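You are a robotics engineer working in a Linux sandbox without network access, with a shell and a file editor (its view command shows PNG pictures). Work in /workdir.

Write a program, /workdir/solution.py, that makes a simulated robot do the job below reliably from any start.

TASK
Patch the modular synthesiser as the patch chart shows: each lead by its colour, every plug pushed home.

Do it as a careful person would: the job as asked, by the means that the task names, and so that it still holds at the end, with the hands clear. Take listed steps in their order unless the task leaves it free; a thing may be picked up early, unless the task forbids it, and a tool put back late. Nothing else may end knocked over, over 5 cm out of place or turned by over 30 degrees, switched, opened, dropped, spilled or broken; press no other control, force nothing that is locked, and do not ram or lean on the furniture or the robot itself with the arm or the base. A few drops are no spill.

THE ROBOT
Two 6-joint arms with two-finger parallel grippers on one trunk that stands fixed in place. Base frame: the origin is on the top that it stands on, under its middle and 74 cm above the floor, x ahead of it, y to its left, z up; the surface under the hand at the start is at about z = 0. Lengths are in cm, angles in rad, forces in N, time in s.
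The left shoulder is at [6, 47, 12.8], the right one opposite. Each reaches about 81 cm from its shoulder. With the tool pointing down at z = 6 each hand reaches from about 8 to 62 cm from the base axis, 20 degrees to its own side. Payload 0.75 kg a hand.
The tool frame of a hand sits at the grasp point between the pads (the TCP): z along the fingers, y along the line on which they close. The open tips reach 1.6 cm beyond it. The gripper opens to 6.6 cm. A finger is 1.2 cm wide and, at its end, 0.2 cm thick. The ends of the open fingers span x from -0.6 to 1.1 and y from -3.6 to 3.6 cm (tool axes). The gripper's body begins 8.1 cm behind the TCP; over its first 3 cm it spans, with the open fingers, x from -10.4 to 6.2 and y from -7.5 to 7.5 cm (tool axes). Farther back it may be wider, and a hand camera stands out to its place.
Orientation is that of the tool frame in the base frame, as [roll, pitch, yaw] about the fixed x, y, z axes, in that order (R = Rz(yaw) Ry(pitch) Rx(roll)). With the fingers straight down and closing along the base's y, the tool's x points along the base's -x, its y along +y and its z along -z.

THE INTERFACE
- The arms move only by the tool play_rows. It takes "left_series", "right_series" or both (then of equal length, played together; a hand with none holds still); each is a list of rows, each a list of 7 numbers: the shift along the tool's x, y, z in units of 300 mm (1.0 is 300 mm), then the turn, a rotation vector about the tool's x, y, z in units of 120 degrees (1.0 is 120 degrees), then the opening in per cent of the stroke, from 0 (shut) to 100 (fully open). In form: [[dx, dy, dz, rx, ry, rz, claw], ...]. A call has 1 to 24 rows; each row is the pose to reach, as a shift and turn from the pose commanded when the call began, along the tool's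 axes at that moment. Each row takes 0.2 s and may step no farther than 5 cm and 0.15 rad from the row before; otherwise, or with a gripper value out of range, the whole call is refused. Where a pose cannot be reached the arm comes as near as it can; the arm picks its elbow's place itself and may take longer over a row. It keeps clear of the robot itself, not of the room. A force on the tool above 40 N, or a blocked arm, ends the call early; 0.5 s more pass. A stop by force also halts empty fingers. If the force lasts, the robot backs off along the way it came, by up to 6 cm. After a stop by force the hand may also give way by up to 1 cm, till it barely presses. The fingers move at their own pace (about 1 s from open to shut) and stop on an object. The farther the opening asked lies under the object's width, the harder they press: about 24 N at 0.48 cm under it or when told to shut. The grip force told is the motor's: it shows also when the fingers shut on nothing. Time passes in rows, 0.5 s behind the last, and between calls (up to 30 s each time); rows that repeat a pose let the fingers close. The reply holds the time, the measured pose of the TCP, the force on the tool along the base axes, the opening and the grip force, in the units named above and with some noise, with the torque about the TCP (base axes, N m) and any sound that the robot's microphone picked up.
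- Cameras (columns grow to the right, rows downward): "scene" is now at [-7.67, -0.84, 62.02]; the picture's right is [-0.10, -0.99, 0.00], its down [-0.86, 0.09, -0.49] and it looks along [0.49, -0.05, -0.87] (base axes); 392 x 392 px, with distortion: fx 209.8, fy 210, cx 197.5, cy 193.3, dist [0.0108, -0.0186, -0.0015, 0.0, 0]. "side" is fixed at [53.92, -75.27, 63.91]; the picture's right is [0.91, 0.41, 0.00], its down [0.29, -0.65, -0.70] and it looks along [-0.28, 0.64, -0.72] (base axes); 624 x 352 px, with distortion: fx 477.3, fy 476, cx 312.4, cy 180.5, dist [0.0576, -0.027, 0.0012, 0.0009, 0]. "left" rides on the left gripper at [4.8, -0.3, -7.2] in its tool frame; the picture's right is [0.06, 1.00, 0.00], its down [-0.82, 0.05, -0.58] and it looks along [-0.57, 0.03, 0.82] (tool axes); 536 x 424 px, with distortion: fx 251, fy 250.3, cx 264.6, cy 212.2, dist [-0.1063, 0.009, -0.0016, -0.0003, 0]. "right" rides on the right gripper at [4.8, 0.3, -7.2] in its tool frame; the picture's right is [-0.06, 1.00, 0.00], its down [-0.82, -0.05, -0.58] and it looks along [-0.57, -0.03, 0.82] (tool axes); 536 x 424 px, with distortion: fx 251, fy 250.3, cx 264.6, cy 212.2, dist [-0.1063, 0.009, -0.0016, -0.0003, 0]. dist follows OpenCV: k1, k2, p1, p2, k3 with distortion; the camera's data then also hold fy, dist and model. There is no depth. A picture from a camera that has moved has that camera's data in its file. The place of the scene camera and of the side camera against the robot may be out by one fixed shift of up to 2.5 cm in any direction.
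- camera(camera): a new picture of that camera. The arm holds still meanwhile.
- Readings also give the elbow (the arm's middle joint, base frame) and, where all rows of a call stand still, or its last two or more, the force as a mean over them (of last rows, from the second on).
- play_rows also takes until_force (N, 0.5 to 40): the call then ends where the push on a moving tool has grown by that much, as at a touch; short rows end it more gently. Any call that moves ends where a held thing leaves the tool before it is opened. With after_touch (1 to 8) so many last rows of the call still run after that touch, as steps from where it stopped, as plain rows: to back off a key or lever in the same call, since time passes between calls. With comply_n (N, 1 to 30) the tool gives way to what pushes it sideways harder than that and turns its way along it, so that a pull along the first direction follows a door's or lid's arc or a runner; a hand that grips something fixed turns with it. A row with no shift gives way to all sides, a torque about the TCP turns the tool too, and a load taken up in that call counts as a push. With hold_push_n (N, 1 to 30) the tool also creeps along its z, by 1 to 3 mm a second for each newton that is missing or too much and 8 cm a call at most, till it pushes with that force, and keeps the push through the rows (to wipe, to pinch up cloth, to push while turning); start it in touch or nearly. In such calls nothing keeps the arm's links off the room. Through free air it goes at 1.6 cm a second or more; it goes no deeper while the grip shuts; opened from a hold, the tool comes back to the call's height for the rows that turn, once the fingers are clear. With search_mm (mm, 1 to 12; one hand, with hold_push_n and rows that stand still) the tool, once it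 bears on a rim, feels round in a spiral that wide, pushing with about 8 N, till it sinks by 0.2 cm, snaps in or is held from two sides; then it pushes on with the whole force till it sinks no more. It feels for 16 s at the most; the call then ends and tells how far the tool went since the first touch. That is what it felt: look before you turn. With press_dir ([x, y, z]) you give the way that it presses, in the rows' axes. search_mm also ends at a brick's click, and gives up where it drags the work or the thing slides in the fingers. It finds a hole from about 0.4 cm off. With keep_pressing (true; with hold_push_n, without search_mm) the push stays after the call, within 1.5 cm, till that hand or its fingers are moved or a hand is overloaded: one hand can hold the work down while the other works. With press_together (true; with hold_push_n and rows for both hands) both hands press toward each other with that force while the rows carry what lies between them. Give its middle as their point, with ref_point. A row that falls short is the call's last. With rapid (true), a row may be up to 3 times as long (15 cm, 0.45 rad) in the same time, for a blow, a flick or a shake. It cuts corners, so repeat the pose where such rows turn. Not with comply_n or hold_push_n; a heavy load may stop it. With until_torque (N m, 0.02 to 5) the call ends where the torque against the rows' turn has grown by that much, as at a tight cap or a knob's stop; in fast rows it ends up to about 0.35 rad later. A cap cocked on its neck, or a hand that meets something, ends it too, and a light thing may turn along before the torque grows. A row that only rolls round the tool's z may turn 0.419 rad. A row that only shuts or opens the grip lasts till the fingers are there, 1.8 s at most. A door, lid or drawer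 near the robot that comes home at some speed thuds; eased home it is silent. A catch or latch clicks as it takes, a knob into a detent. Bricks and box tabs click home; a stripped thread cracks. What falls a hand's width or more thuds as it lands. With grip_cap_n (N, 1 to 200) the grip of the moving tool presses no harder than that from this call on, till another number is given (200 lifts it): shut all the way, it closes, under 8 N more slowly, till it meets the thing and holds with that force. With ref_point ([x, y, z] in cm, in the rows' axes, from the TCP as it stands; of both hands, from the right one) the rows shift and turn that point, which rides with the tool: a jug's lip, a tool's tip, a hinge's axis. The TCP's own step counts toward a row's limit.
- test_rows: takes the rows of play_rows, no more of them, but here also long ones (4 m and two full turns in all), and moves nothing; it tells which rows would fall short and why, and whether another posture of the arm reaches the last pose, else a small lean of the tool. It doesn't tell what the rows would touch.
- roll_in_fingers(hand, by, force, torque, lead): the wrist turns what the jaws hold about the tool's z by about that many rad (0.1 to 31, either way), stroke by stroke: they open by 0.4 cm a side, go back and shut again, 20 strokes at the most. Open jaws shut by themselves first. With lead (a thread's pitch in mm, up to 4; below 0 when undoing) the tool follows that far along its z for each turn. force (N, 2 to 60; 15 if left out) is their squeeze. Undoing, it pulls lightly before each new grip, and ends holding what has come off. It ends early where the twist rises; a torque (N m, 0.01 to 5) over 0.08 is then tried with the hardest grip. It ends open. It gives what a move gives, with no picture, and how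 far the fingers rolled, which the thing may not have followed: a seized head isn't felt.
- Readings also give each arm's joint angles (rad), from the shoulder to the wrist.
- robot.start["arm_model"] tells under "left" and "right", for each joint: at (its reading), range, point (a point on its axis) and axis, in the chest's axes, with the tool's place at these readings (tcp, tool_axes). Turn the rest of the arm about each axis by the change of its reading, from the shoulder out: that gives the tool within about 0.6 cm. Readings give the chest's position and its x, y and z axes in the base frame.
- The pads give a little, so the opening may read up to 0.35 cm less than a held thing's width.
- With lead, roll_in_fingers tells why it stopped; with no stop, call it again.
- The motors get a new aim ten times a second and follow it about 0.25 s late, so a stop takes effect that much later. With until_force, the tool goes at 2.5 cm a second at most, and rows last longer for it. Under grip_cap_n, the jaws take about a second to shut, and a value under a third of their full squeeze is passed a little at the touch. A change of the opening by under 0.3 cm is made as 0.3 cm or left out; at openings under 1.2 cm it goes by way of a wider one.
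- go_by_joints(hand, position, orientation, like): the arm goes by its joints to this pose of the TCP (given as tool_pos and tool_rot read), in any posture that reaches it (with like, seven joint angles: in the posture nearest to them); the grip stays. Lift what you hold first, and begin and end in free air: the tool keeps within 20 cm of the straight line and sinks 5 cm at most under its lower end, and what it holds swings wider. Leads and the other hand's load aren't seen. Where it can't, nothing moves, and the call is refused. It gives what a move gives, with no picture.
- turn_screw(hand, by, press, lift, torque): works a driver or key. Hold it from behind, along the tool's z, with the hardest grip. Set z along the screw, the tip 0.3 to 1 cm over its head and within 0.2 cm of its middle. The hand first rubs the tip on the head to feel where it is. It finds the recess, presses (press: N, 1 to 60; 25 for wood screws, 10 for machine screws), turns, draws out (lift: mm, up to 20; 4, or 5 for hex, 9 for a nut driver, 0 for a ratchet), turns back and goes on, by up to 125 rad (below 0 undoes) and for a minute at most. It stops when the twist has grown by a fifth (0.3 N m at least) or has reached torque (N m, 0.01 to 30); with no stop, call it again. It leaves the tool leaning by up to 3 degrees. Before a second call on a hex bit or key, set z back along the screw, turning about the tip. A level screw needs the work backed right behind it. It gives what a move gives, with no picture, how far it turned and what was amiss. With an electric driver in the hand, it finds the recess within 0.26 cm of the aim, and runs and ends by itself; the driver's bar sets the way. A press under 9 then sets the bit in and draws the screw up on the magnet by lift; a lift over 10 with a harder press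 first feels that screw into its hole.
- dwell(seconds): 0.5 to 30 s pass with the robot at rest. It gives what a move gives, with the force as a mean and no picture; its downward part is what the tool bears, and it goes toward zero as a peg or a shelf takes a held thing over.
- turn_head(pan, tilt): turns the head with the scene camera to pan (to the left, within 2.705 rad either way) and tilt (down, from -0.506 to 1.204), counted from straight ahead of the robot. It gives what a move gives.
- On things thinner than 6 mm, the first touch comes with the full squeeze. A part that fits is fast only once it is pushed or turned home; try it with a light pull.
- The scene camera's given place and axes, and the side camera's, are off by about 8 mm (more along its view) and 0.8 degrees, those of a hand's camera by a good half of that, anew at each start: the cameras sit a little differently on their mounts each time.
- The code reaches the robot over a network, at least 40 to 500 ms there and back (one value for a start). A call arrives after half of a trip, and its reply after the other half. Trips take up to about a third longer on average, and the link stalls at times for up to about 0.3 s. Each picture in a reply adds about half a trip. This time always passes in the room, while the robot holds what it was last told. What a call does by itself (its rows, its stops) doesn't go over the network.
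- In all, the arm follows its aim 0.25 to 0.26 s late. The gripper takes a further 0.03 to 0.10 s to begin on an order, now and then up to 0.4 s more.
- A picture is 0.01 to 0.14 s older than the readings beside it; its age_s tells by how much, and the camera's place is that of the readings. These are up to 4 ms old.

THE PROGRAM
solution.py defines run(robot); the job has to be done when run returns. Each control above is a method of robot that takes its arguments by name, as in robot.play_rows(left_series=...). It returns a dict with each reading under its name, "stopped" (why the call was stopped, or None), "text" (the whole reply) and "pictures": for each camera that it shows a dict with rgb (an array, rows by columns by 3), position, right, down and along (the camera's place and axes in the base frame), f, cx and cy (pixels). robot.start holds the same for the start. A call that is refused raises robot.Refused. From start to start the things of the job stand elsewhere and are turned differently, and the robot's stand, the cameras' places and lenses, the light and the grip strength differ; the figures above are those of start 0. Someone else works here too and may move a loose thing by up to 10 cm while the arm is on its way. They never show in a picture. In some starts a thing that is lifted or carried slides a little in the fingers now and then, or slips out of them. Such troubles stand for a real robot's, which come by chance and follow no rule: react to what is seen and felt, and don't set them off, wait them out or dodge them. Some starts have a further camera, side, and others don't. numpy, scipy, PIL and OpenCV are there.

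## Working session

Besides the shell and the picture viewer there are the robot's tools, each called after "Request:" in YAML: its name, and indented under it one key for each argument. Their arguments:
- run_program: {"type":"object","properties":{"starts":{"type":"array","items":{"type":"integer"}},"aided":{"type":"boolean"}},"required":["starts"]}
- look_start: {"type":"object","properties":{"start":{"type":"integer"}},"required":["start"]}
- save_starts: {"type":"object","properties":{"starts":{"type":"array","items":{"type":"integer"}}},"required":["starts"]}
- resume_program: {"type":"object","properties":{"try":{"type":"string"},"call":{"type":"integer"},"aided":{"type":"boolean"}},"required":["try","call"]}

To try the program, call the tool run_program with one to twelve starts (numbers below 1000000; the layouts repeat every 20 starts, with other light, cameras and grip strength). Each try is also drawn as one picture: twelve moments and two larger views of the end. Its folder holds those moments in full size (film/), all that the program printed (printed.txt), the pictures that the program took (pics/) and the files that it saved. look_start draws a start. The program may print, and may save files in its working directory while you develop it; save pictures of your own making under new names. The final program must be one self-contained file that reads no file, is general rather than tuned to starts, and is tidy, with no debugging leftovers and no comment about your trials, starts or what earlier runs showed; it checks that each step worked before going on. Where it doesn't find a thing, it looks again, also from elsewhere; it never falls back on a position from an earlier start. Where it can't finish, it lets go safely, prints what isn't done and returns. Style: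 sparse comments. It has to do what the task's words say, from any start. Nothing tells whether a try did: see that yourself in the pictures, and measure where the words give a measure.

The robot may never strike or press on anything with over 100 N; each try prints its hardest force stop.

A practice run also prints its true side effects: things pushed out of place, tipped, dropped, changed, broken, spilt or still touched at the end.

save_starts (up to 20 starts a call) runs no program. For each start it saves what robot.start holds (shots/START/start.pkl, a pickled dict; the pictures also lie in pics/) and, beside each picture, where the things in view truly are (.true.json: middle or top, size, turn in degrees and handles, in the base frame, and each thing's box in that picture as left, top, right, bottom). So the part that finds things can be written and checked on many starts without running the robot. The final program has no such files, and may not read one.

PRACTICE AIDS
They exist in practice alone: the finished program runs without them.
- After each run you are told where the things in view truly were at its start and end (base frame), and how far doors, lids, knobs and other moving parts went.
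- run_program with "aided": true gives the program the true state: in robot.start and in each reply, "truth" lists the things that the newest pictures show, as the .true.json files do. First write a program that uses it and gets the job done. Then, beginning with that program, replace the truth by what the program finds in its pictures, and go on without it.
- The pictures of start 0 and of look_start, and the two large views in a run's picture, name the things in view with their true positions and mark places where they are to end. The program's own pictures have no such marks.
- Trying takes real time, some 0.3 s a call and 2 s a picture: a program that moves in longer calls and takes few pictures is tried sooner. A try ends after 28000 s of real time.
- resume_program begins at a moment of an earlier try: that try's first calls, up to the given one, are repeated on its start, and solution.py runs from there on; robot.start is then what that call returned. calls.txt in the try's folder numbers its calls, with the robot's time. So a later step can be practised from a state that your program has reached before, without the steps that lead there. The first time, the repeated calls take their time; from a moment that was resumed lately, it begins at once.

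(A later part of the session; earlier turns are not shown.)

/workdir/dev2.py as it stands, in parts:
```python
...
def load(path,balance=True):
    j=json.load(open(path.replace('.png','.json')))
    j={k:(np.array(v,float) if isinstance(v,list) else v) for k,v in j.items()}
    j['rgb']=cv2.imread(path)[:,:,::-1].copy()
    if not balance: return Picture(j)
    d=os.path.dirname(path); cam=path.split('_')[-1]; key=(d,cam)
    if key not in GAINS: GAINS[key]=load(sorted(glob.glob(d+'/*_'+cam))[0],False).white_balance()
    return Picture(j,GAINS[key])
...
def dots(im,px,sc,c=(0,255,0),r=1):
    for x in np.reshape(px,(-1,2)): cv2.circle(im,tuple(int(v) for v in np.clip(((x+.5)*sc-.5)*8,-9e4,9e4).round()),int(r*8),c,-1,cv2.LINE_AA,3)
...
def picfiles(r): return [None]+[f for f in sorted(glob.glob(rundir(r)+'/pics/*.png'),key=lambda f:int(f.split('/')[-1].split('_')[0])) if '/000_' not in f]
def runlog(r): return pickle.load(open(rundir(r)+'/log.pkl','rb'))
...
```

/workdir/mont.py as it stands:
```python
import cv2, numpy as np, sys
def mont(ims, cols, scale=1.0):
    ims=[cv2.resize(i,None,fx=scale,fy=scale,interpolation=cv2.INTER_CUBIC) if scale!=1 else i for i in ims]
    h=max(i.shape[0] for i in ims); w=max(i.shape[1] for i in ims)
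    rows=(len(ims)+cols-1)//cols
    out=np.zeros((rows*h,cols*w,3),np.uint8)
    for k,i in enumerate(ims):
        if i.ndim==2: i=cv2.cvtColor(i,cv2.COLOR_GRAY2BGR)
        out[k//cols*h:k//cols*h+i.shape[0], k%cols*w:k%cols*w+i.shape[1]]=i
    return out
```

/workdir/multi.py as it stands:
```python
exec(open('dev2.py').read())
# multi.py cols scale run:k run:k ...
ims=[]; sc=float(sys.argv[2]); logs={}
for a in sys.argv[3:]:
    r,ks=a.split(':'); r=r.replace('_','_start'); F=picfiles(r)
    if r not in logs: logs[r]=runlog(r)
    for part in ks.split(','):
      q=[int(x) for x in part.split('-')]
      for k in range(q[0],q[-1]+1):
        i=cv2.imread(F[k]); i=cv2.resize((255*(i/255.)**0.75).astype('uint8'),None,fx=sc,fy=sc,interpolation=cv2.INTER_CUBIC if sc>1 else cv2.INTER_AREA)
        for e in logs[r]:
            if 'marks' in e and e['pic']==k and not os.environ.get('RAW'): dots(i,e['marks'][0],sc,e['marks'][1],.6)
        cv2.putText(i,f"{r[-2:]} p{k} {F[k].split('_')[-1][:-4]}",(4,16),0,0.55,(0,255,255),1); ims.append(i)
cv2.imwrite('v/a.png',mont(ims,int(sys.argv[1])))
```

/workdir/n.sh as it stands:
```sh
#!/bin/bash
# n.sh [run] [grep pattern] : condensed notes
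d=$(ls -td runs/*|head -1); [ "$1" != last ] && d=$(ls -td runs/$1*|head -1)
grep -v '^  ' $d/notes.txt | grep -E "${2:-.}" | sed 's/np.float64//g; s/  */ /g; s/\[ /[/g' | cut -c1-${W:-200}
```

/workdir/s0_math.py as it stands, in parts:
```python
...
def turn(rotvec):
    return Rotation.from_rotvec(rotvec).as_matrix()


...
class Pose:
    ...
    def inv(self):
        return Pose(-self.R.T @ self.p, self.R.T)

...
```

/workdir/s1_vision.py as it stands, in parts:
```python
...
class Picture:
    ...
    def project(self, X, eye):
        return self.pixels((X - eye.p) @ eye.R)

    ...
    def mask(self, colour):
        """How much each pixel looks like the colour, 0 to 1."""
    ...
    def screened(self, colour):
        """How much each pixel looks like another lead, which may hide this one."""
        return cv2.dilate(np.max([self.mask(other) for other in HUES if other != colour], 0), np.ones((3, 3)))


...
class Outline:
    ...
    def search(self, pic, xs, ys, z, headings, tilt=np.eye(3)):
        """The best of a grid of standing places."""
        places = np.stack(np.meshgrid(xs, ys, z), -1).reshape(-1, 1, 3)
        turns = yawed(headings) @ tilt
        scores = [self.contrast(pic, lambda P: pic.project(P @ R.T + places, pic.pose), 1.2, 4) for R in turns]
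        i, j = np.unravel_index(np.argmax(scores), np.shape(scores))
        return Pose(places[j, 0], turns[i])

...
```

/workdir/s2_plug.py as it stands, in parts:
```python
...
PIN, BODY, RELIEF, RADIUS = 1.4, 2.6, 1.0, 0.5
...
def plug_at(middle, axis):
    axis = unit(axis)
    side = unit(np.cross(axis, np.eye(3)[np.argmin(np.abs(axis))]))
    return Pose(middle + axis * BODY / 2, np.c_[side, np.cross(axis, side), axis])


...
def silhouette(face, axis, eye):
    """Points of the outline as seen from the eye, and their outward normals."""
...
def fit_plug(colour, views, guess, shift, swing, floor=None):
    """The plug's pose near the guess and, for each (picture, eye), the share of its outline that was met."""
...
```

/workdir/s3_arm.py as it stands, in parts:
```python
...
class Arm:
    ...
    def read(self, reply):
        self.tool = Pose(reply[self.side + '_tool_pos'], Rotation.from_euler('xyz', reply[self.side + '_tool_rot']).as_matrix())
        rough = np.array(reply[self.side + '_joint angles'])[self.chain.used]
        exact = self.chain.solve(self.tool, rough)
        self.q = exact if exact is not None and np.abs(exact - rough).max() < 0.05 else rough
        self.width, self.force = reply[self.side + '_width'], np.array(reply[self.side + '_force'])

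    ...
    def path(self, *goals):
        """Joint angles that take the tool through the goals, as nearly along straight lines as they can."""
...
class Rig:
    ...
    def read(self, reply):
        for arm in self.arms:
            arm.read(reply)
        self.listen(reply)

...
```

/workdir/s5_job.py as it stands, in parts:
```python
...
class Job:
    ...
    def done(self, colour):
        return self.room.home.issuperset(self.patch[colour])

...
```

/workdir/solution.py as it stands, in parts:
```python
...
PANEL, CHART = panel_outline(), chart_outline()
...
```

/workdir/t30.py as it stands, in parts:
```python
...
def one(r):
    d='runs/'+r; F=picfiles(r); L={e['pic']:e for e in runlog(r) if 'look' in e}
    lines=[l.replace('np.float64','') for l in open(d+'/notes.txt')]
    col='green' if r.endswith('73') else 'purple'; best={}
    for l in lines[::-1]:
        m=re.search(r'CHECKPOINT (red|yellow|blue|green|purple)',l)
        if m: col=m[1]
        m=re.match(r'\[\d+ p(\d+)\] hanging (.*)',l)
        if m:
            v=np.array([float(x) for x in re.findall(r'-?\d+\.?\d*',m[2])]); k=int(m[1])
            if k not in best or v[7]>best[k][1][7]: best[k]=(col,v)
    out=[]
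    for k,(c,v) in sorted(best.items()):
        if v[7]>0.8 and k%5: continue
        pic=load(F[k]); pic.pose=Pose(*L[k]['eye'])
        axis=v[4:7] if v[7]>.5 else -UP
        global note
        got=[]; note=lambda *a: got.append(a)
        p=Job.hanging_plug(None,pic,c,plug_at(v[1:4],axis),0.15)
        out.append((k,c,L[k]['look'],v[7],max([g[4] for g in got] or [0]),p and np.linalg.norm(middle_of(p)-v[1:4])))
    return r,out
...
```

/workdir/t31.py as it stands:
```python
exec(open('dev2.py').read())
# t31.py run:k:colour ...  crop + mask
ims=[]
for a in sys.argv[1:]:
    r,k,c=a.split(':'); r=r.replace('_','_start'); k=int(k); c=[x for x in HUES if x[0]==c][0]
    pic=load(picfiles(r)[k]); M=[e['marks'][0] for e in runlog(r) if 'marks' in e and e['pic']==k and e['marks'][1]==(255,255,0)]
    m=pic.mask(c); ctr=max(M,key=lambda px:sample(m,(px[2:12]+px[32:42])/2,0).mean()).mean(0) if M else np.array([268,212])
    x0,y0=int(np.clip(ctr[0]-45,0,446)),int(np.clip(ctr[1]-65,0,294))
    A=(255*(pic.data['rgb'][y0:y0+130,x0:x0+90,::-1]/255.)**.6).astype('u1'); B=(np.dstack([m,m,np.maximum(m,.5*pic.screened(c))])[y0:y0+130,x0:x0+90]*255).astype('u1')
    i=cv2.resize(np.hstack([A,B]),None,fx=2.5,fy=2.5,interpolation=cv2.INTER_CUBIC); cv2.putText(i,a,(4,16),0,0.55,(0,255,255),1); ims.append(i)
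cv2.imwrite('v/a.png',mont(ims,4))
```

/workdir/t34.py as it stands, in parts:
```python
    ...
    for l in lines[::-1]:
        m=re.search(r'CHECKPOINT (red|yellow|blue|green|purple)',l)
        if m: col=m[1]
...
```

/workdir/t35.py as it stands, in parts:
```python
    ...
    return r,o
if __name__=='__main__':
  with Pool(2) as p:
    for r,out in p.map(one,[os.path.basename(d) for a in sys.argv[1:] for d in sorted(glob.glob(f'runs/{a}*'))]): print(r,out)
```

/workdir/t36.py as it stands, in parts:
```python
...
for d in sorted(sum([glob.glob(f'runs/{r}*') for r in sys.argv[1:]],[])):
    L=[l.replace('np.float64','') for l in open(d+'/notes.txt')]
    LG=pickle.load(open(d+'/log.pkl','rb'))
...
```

View /workdir/v/a.png

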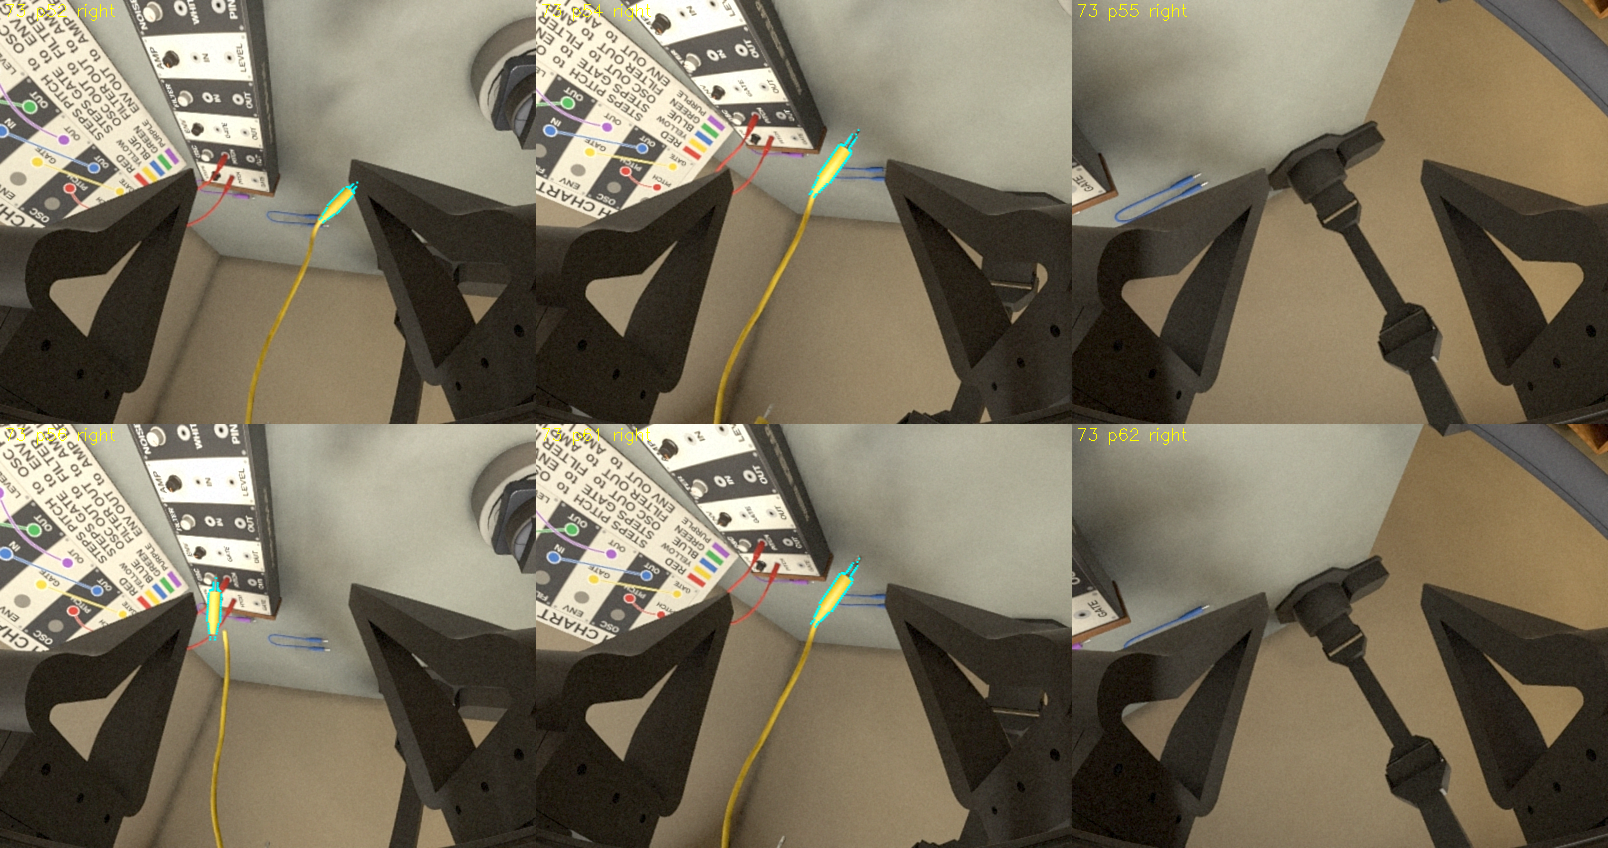

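```bash
cd /workdir && W=230 ./n.sh 030_start73 . | awk -F'[][ ]' '$2>=618 && $2<=720' | grep -v TEXT | cut -c1-230 | head -90
```

```text
[618 p221] taken 0.78 [1.81 0. 2.42] 49.04
[618 p221] CHECKPOINT green t 952.1
[618 p221] watch [-5.83 5.25 12.14] -98.12 35.0
[622 p221] CHECKPOINT over (4, 0) t 962.4
[623 p222] panel right 245 0.72 [32.4 -0.08 5.38]
[624 p223] panel left 47 0.16 [36.51 -2.01 6.2 ]
[624 p223] panel left 236 0.81 [33.79 -2.06 5.95]
[624 p223] plug [(0.6747039650203072), (0.5125851851131761)] in hand [2.34 0.01 1.79] [0.82 0.02 0.57] face [9.74 -1.49 3.99] axis [0.05 -0.08] [([30.6, -11.3, 10.1], 6), ([38.6, -5.1, 15.5], 22)]
[627 p223] lowered [-0. 0.01 0. ]
[628 p224] panel right 192 0.66 [32.35 -0.34 5.03]
[629 p225] panel left 203 0.72 [33.82 -2.06 5.92]
[629 p225] plug [(0.7407765422243053), (0.4855429262737144)] in hand [2.39 -0.02 1.7 ] [0.84 0.01 0.54] face [7.65 0.28 2.3 ] axis [0.01 -0.02] [([32.9, -9.7, 8.4], 1), ([38.5, -5.1, 15.3], 22)]
[629 p225] HOVER [0.05 0.15 0.9 ] 1.29 angle 57.24
[630 p225] push [0.1 -0.15 0.45] [-0.1 0.5 3.6] 0.81
[631 p225] push [0.05 -0.05 0.16] [-0.1 0. 3.2] 0.78
[632 p225] push [-0.03 0.06 0. ] [1.3 1.2 3.1] 0.78
[633 p225] push [-0.03 0.06 -0.24] [0.5 1.4 3.7] 0.78
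[634 p225] push [-0.04 0.1 -0.25] [-1.7 -2.4 8.4] 0.84
[635 p225] stir [0.09 0.12 -0.26] [0. -4.5 8. ] 0.84
[636 p225] push [0.09 0.09 -0.25] [1.4 -1.6 10.5] 0.84
[637 p225] stir [-0.11 0.08 -0.28] [-1.7 -3.7 12. ] 0.84
[638 p225] push [-0.12 0.08 -0.29] [-2. -0.5 15.1] 0.84
[640 p226] panel right 219 0.66 [32.33 -0.4 4.97]
[641 p227] panel left 200 0.74 [33.83 -2.07 5.88]
[641 p227] plug [(0.9029379664295927), (0.6352830697367265)] in hand [2.3 0.03 1.73] [0.82 0.03 0.57] face [7.52 0.12 1.34] axis [-0.02 0.01] [([32.7, -9.6, 7.5], 3), ([38.5, -5.1, 15.0], 22)]
[641 p227] NO SNAP [-0.13 0.03 -0.06]
[643 p228] panel right 224 0.73 [32.42 -0.28 5.1 ]
[644 p229] panel left 231 0.83 [33.83 -2.08 5.87]
[644 p229] plug [(0.8277088422797245), (0.6380252274889627)] in hand [2.29 0.05 1.77] [0.81 0.04 0.59] face [7.44 0.12 3.23] axis [-0.03 0.02] [([32.7, -9.5, 9.4], 3), ([38.5, -5.1, 15.0], 22)]
[647 p229] lowered [-0.12 -0.03 -0.04]
[648 p230] panel right 226 0.72 [32.39 -0.31 5.1 ]
[649 p231] panel left 192 0.69 [33.83 -2.06 5.85]
[649 p231] plug [(0.7648101436836746), (0.5930871050163911)] in hand [2.3 0.03 1.76] [0.82 0.03 0.57] face [7.72 0.02 1.99] axis [0.01 -0.01] [([32.6, -9.8, 8.1], 1), ([38.5, -5.1, 14.9], 22)]
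[649 p231] HOVER [0.06 -0.07 0.59] 0.95 angle 55.0
[650 p231] push [0.02 -0.05 0.18] [-0.8 0.2 2.7] 0.84
[651 p231] push [0.08 0.05 -0.04] [-0.9 1. 3. ] 0.84
[652 p231] push [0.02 0.08 -0.28] [-2. 1.2 4.5] 0.84
[653 p231] push [0.07 0.12 -0.29] [-1.8 0.6 7.2] 0.84
[654 p231] stir [-0.04 0.03 -0.81] [0.4 -1. 1.4] 0.84
[655 p231] push [-0.03 -0. -0.97] [0.1 -4.1 3.4] 0.84
[656 p231] push [-0.02 0.04 -1.09] [-1.8 -2.5 7.3] 0.84
[657 p231] push [0. 0.07 -1.18] [-1.4 -4.7 9.9] 0.84
[658 p231] push [-0.02 0.07 -1.28] [-1.1 -3.7 12.6] 0.84
[659 p231] push [-0.02 0.09 -1.59] [1.1 3.1 9.1] 0.84
[660 p231] push [-0.04 0.03 -1.67] [-2.1 1.7 15.8] 0.84
[664 p232] panel right 292 0.7 [32.29 0.03 5.06]
[664 p232] proud green (4, 0) -0.02 [0.88]
[664 p232] CHECKPOINT green t 1009.7
[664 p232] watch [8.05 3.01 11.1 ] 51.88 45.0
[667 p232] CHECKPOINT over (3, 1) t 1019.7
[668 p233] panel left 278 0.69 [35.52 -0.53 4.21]
[669 p234] panel right 234 0.73 [34.12 -0.62 6.58]
[669 p234] plug [(0.37142857142857144), (0.2242259301063968)] in hand [0.94 -0. 2.55] [0.58 0.01 0.82] face [3.24 -7.34 5.39] axis [0.03 0.3 ] [([32.8, -9.7, 6.1], 1), ([25.7, -2.7, 11.4], 4)]
[669 p234] plug [(0.11789302433208458), (0.2454776796924777)] in hand [1.12 0.36 2.49] [0.57 0.1 0.82] face [2.84 -7.37 5.32] axis [-0.06 0.34] [([32.8, -9.7, 6.1], 1), ([25.7, -2.7, 11.4], 4)]
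[669 p234] SETBACK the held plug is not made out
[669 p234] CHECKPOINT green t 1019.7
[669 p234] watch [-5.83 5.25 12.14] -98.12 35.0
[672 p234] CHECKPOINT over (4, 0) t 1030.2
[673 p235] panel right 233 0.74 [32.38 -0.1 5.31]
[674 p236] panel left 202 0.81 [33.83 -2.03 5.87]
[674 p236] proud green (4, 0) -0.0 [0.9 0.9]
[676 p237] panel right 281 0.71 [32.28 -0.22 5.12]
[677 p238] panel left 188 0.75 [33.84 -2.05 5.86]
[677 p238] proud green (4, 0) -0.02 [0.76 0.87]
[679 p238] regripped 0.84
[680 p238] pull [0.01 0. 0.01] [-1.2 -5.3 -2.8] 0.84
[681 p238] pull [0.01 -0.02 0.04] [-3.2 -8.7 -5.8] 0.84
[682 p238] pull [0.03 -0.02 0.03] [-2.6 -5. -8. ] 0.84
[683 p238] pull [0.04 0.01 0.13] [-1.7 -4.6 -11.5] 0.84
[684 p238] pull [0.01 0.01 0.27] [-2.7 -5.5 -10.8] 0.84
[685 p238] pull [0.29 0.12 0.76] [-2.7 -3.9 -8.9] 0.84
[686 p238] pull [0.56 0.73 2.25] [0. 0.5 -4.9] 0.84
[688 p238] CHECKPOINT green t 1049.1
[692 p238] CHECKPOINT green t 1059.7
[694 p239] hanging 0.36 [18.59 -1. 19.89] [0.11 0.05 -0.99] 0.74 [([20.7, -8.0, 36.7], 45), ([17.7, -1.8, 20.1], 28)]
[696 p240] hanging 0.36 [18.58 -1. 19.88] [0.11 0.05 -0.99] 0.72 [([20.7, -8.0, 36.7], 45), ([17.7, -1.8, 20.1], 28)]
[698 p241] hanging 0.36 [20.24 -0.8 20.13] [-0.08 -0.21 -0.97] 0.5 [([20.7, -8.0, 36.7], 45), ([17.7, -1.8, 20.1], 28)]
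[698 p241] hanging 0.24 [20.21 -0.78 20.13] [-0.07 -0.21 -0.97] 0.47 [([20.7, -8.0, 36.7], 45), ([17.7, -1.8, 20.1], 28)]
[700 p242] hanging 0.36 [19.97 -0.62 20.22] [-0.1 -0.22 -0.97] 0.31 [([20.7, -8.0, 36.7], 45), ([17.7, -1.9, 20.1], 28)]
[700 p242] hanging 0.24 [20.3 -0.89 20.12] [-0.08 -0.21 -0.97] 0.36 [([20.7, -8.0, 36.7], 45), ([17.7, -1.9, 20.1], 28)]
[702 p243] hanging 0.36 [19.08 -0.87 19.58] [-0.05 -0.1 -0.99] 0.84 [([20.7, -8.0, 36.7], 45), ([17.7, -1.9, 20.1], 28)]
[704 p244] hanging 0.36 [19.17 -0.97 19.52] [-0.06 -0.1 -0.99] 0.81 [([20.7, -8.0, 36.7], 45), ([17.7, -1.9, 20.1], 28)]
[704 p244] hanging 0.36 [18.93 -0.73 19.39] [0.25 -0.41 -0.88] 0.87 [([20.7, -8.0, 36.7], 45), ([17.7, -1.9, 20.1], 28)]
[704 p244] axes -65.72 77.71 [0.74 -0.19 0.65]
[704 p244] take 4.83 0.74 15.11
[706 p245] hanging 0.24 [20.34 -1.55 21.21] [0.2 -0.43 -0.88] 1.17 [([20.7, -8.0, 36.7], 45), ([17.7, -1.9, 20.1], 29)]
[706 p245] take 4.38 0.01 10.83
[708 p246] hanging 0.36 [19.91 -2.08 21.25] [0.23 -0.42 -0.88] 0.54 [([20.7, -8.0, 36.7], 45), ([17.7, -1.9, 20.1], 29)]
[708 p246] take 0.73 0.0 10.44
[710 p247] hanging 0.36 [19.92 -1.94 21.15] [0.21 -0.42 -0.88] 0.94 [([20.7, -8.0, 36.7], 45), ([17.7, -1.9, 20.1], 29)]
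```

```bash
cd /workdir && python3 multi.py 3 1 030_73:233,234,255,256,282,283; cp v/a.png v/b.png; python3 t31.py 030_73:233:g 030_73:234:g 030_73:255:g 030_73:256:g 030_73:282:g 030_73:283:g 030_73:241:g 030_73:223:g
```

```text
(no output)
```

View /workdir/v/b.png

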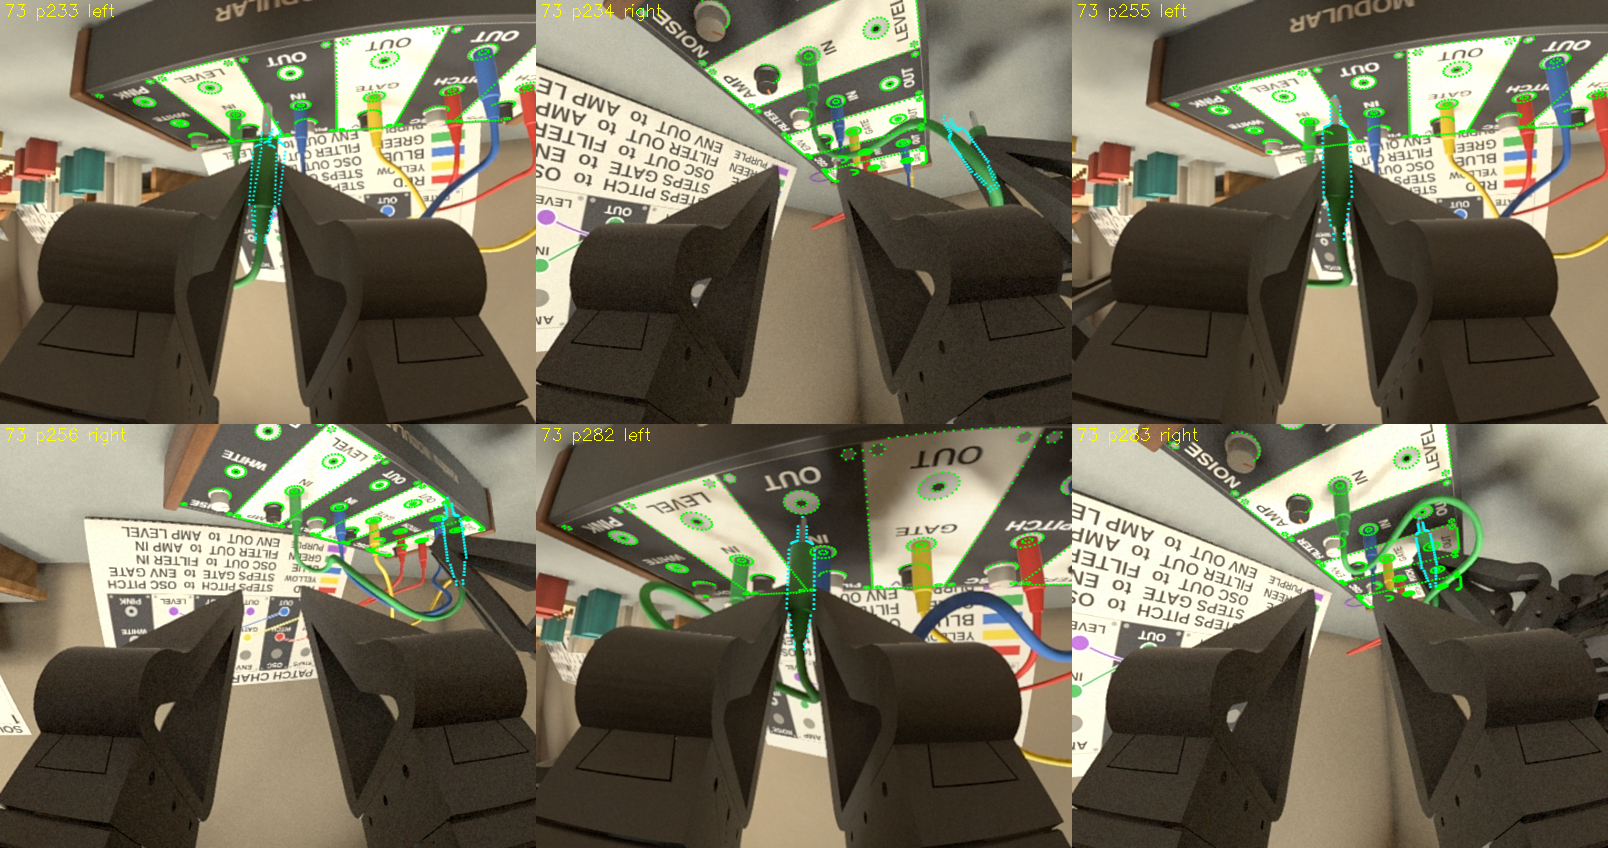

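View /workdir/v/a.png

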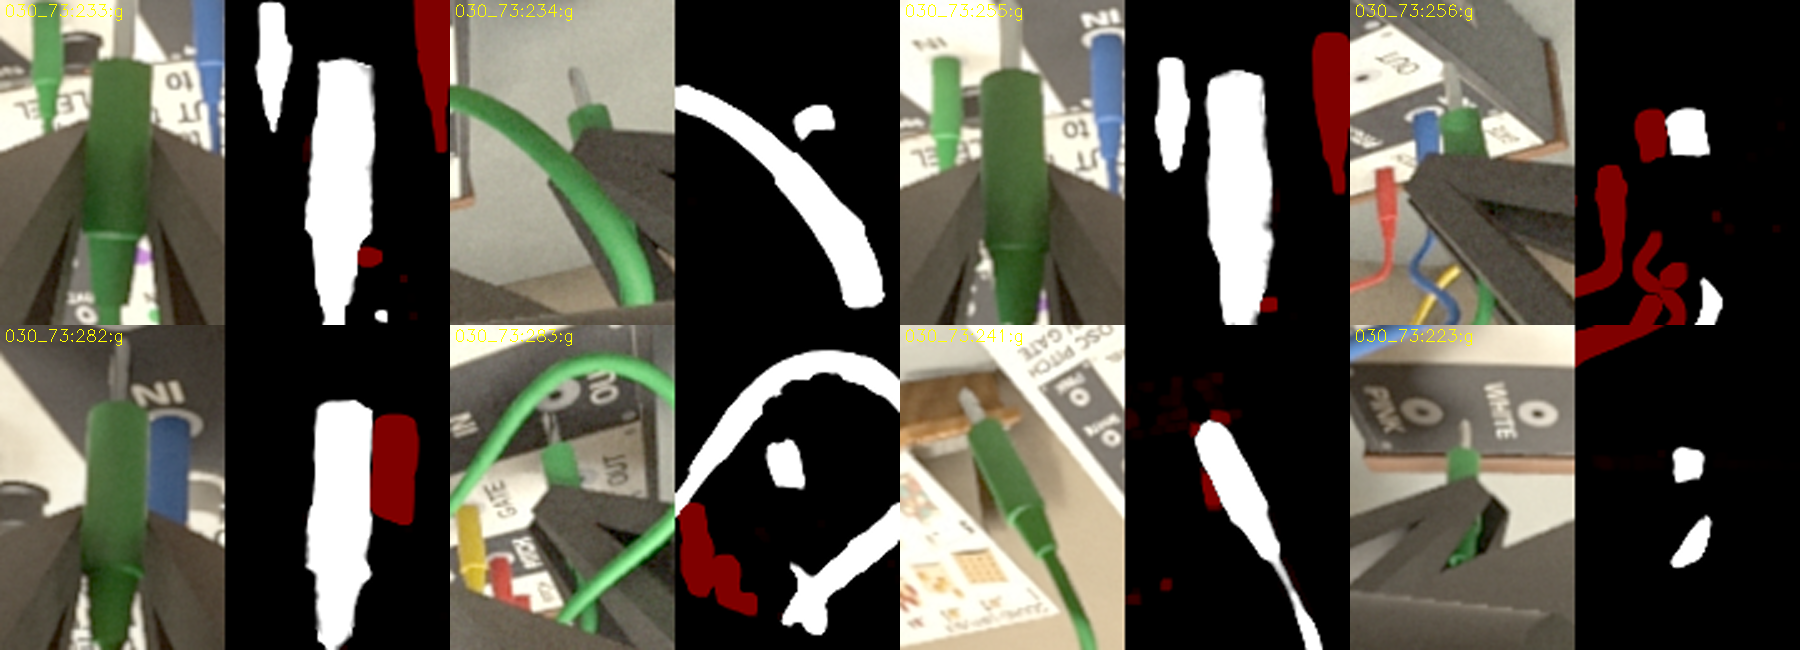

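```bash
cd /workdir && cat > t37.py <<'EOF'
exec(open('dev2.py').read())
import re
from multiprocessing import Pool
note=mark_plug=true_plugs=lambda *a:None
num=lambda s:np.array([float(x) for x in re.findall(r'-?\d+\.?\d*',s)])
def eye_of(pic,LG,k):
    M=[e['marks'][0] for e in LG if 'marks' in e and e['pic']==k and e['marks'][1]==(0,255,0)]
    if not M: return None
    px=M[0]; d=pic.data; ok=(np.abs(px-[268,212])<[300,240]).all(1)
    K=np.array([[d['f'],0,d['cx']],[0,d['fy'],d['cy']],[0,0,1]])
    _,rv,tv=cv2.solvePnP(PANEL.P[ok],px[ok].astype(float),K,np.array(d['dist']),flags=cv2.SOLVEPNP_SQPNP)
    rv,tv=cv2.solvePnPRefineLM(PANEL.P[ok],px[ok].astype(float),K,np.array(d['dist']),rv,tv)
    return Pose(tv[:,0],turn(rv[:,0])).inv()
def cases(r):
    d='runs/'+r; F=picfiles(r); LG=runlog(r); L={e['pic']:e for e in LG if 'look' in e}
    lines=[l.replace('np.float64','') for l in open(d+'/notes.txt')]
    col='green' if r.endswith('73') else 'purple'; cols=[]
    for l in lines[::-1]:
        m=re.search(r'CHECKPOINT (red|yellow|blue|green|purple)',l)
        if m: col=m[1]
        cols.append(col)
    held={}; done=set()
    for l,col in zip(lines,cols[::-1]):
        m=re.match(r'\[\d+ p(\d+)\] (taken|plug) (.*)',l)
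        if not m: continue
        k=int(m[1])
        if m[2]=='taken':
            v=num(m[3]); a=np.radians(v[4]); ax=np.array([np.sin(a),0,np.cos(a)]); held[L[k]['look']]=plug_at(v[1:4]-ax*BODY/2,ax); continue
        side=L[k-1]['look']; sh=num(m[3].split('in hand')[0]); v=num(m[3].split('in hand')[1])
        if k not in done and side in held:
            done.add(k)
            views=[]
            for j in (k-1,k):
                pic=load(F[j]); e=eye_of(pic,LG,j)
                if e: views.append((pic,e))
            mount=Pose(*L[k-1]['tool']).inv()@Pose(*L[k-1]['eye'])
            if len(views)==2: yield k,col,views,views[0][1]@mount.inv(),held[side],sh,v
        if sh[0]>.4: held[side]=plug_at(v[:3]-v[3:6]*BODY/2,v[3:6])
def one(r):
    out=[]
    for k,col,views,tool,held,sh,v in cases(r):
        plug,shares=fit_plug(col,views,tool@held,0.25,0.1,floor=0.1)
        out.append((k,col[0],sh,np.array(shares),np.linalg.norm(plug.p-v[6:9]),np.linalg.norm(plug.R[:2,2]-v[9:11])))
    return r,out
if __name__=='__main__':
  with Pool(2) as p:
    for r,out in p.map(one,[os.path.basename(d) for a in sys.argv[1:] for d in sorted(glob.glob(f'runs/{a}*'))]):
        np.set_printoptions(precision=2)
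        print(r,len(out),np.mean([o[2] for o in out],0),np.mean([o[3] for o in out],0),np.median([o[4:] for o in out],0))
        for o in out:
            if o[3][0]<.5 or o[4]>.12 or o[5]>.05 or o[2][0]<.45: print('   ',*o[:4],np.array(o[4:]))
EOF
time python3 t37.py 030
```

```text
030_start57 28 [0.68 0.48] [0.7  0.48] [0.01 0.  ]
    133 g [0.13 0.12] [0.26 0.16] [0.08 0.07]
    144 g [0.71 0.57] [0.45 0.55] [0.09 0.02]
030_start58 25 [0.71 0.42] [0.72 0.41] [0.01 0.  ]
    93 b [0.47 0.43] [0.45 0.43] [0.01 0.01]
030_start59 22 [0.68 0.56] [0.71 0.54] [0.01 0.  ]
030_start64 29 [0.65 0.5 ] [0.67 0.49] [0.01 0.01]
    98 b [0.37 0.46] [0.37 0.44] [0.01 0.01]
    100 b [0.43 0.5 ] [0.33 0.49] [0.02 0.01]
    162 p [0.66 0.36] [0.57 0.36] [0.04 0.05]
030_start67 22 [0.66 0.55] [0.68 0.53] [0.01 0.01]
    63 y [0.37 0.54] [0.54 0.5 ] [0.01 0.01]
    89 b [0.45 0.69] [0.43 0.69] [0.   0.01]
030_start68 32 [0.72 0.44] [0.75 0.44] [0.01 0.01]
    86 b [0.83 0.09] [0.71 0.37] [0.57 0.16]
030_start70 30 [0.71 0.47] [0.75 0.47] [0.01 0.01]
    27 r [0.5  0.54] [0.5  0.54] [0.01 0.  ]
030_start72 28 [0.7  0.52] [0.72 0.51] [0.01 0.  ]
    70 y [0.46 0.59] [0.49 0.59] [0.01 0.  ]
    131 g [0.78 0.73] [0.82 0.55] [0.17 0.05]
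030_start73 34 [0.71 0.44] [0.76 0.41] [0.01 0.01]
    175 b [0.5  0.45] [0.47 0.44] [0.01 0.01]
    179 b [0.58 0.43] [0.62 0.32] [0.13 0.04]
    234 g [0.37 0.22] [0.71 0.24] [0.45 0.1 ]
    256 g [0.35 0.32] [0.71 0.  ] [0.79 0.07]
    278 g [0.76 0.09] [0.86 0.06] [0.15 0.03]
    281 g [0.44 0.6 ] [0.78 0.54] [0.01 0.01]
    283 g [0.29 0.43] [0.65 0.38] [0. 0.]
030_start75 14 [0.62 0.49] [0.71 0.49] [0.03 0.01]
    36 r [0.36 0.5 ] [0.54 0.34] [0.07 0.01]
    127 b [0.34 0.54] [0.47 0.55] [0.04 0.01]
    246 p [0.23 0.49] [0.63 0.5 ] [0.03 0.03]
030_start76 27 [0.67 0.56] [0.69 0.56] [0.01 0.  ]
    72 y [0.4  0.58] [0.67 0.62] [0. 0.]
    97 b [0.41 0.6 ] [0.43 0.63] [0.01 0.  ]
    99 b [0.42 0.51] [0.39 0.51] [0.02 0.01]
030_start81 36 [0.74 0.44] [0.76 0.41] [0.01 0.01]
    97 b [0.52 0.66] [0.45 0.67] [0.   0.01]
    110 b [0.68 0.42] [0.67 0.17] [0.06 0.07]
    150 g [0.9  0.38] [0.84 0.36] [0.03 0.05]
    184 p [0.71 0.49] [0.57 0.46] [0.22 0.01]
real	0m41.528s
user	1m16.022s
sys	0m0.598s
```

```bash
cd /workdir && cat > t38.py <<'EOF'
exec(open('t37.py').read().split("if __name__")[0])
ims=[]
for a in sys.argv[1:]:
    r,ks=a.split(':'); r=r.replace('_','_start'); ks=[int(k) for k in ks.split(',')]
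    for k,col,views,tool,held,sh,v in cases(r):
        if k not in ks: continue
        plug,shares=fit_plug(col,views,tool@held,0.25,0.1,floor=0.1)
        for (pic,eye),s in zip(views,shares):
            px=pic.project(silhouette(plug.p,plug.R[:,2],eye)[0],eye); ctr=px.mean(0); m=pic.mask(col)
            x0,y0=int(np.clip(ctr[0]-30,0,476)),int(np.clip(ctr[1]-75,0,274))
            A=(255*(pic.data['rgb'][y0:y0+150,x0:x0+60,::-1]/255.)**.6).astype('u1'); B=(np.dstack([m,m,np.maximum(m,.5*pic.screened(col))])[y0:y0+150,x0:x0+60]*255).astype('u1')
            i=cv2.resize(np.hstack([A,B]),None,fx=3,fy=3,interpolation=cv2.INTER_CUBIC)
            dots(i,px-[x0,y0],3,(0,255,255),1); dots(i,px-[x0-60,y0],3,(255,0,255),1.3)
            cv2.putText(i,f'{r[-2:]}:{k} {s:.2f}',(4,16),0,0.55,(0,0,255),1); ims.append(i)
cv2.imwrite('v/a.png',mont(ims,4))
EOF
python3 t38.py 030_64:100 030_76:99 030_57:133,144 030_73:234,256
```

```text
(no output)
```

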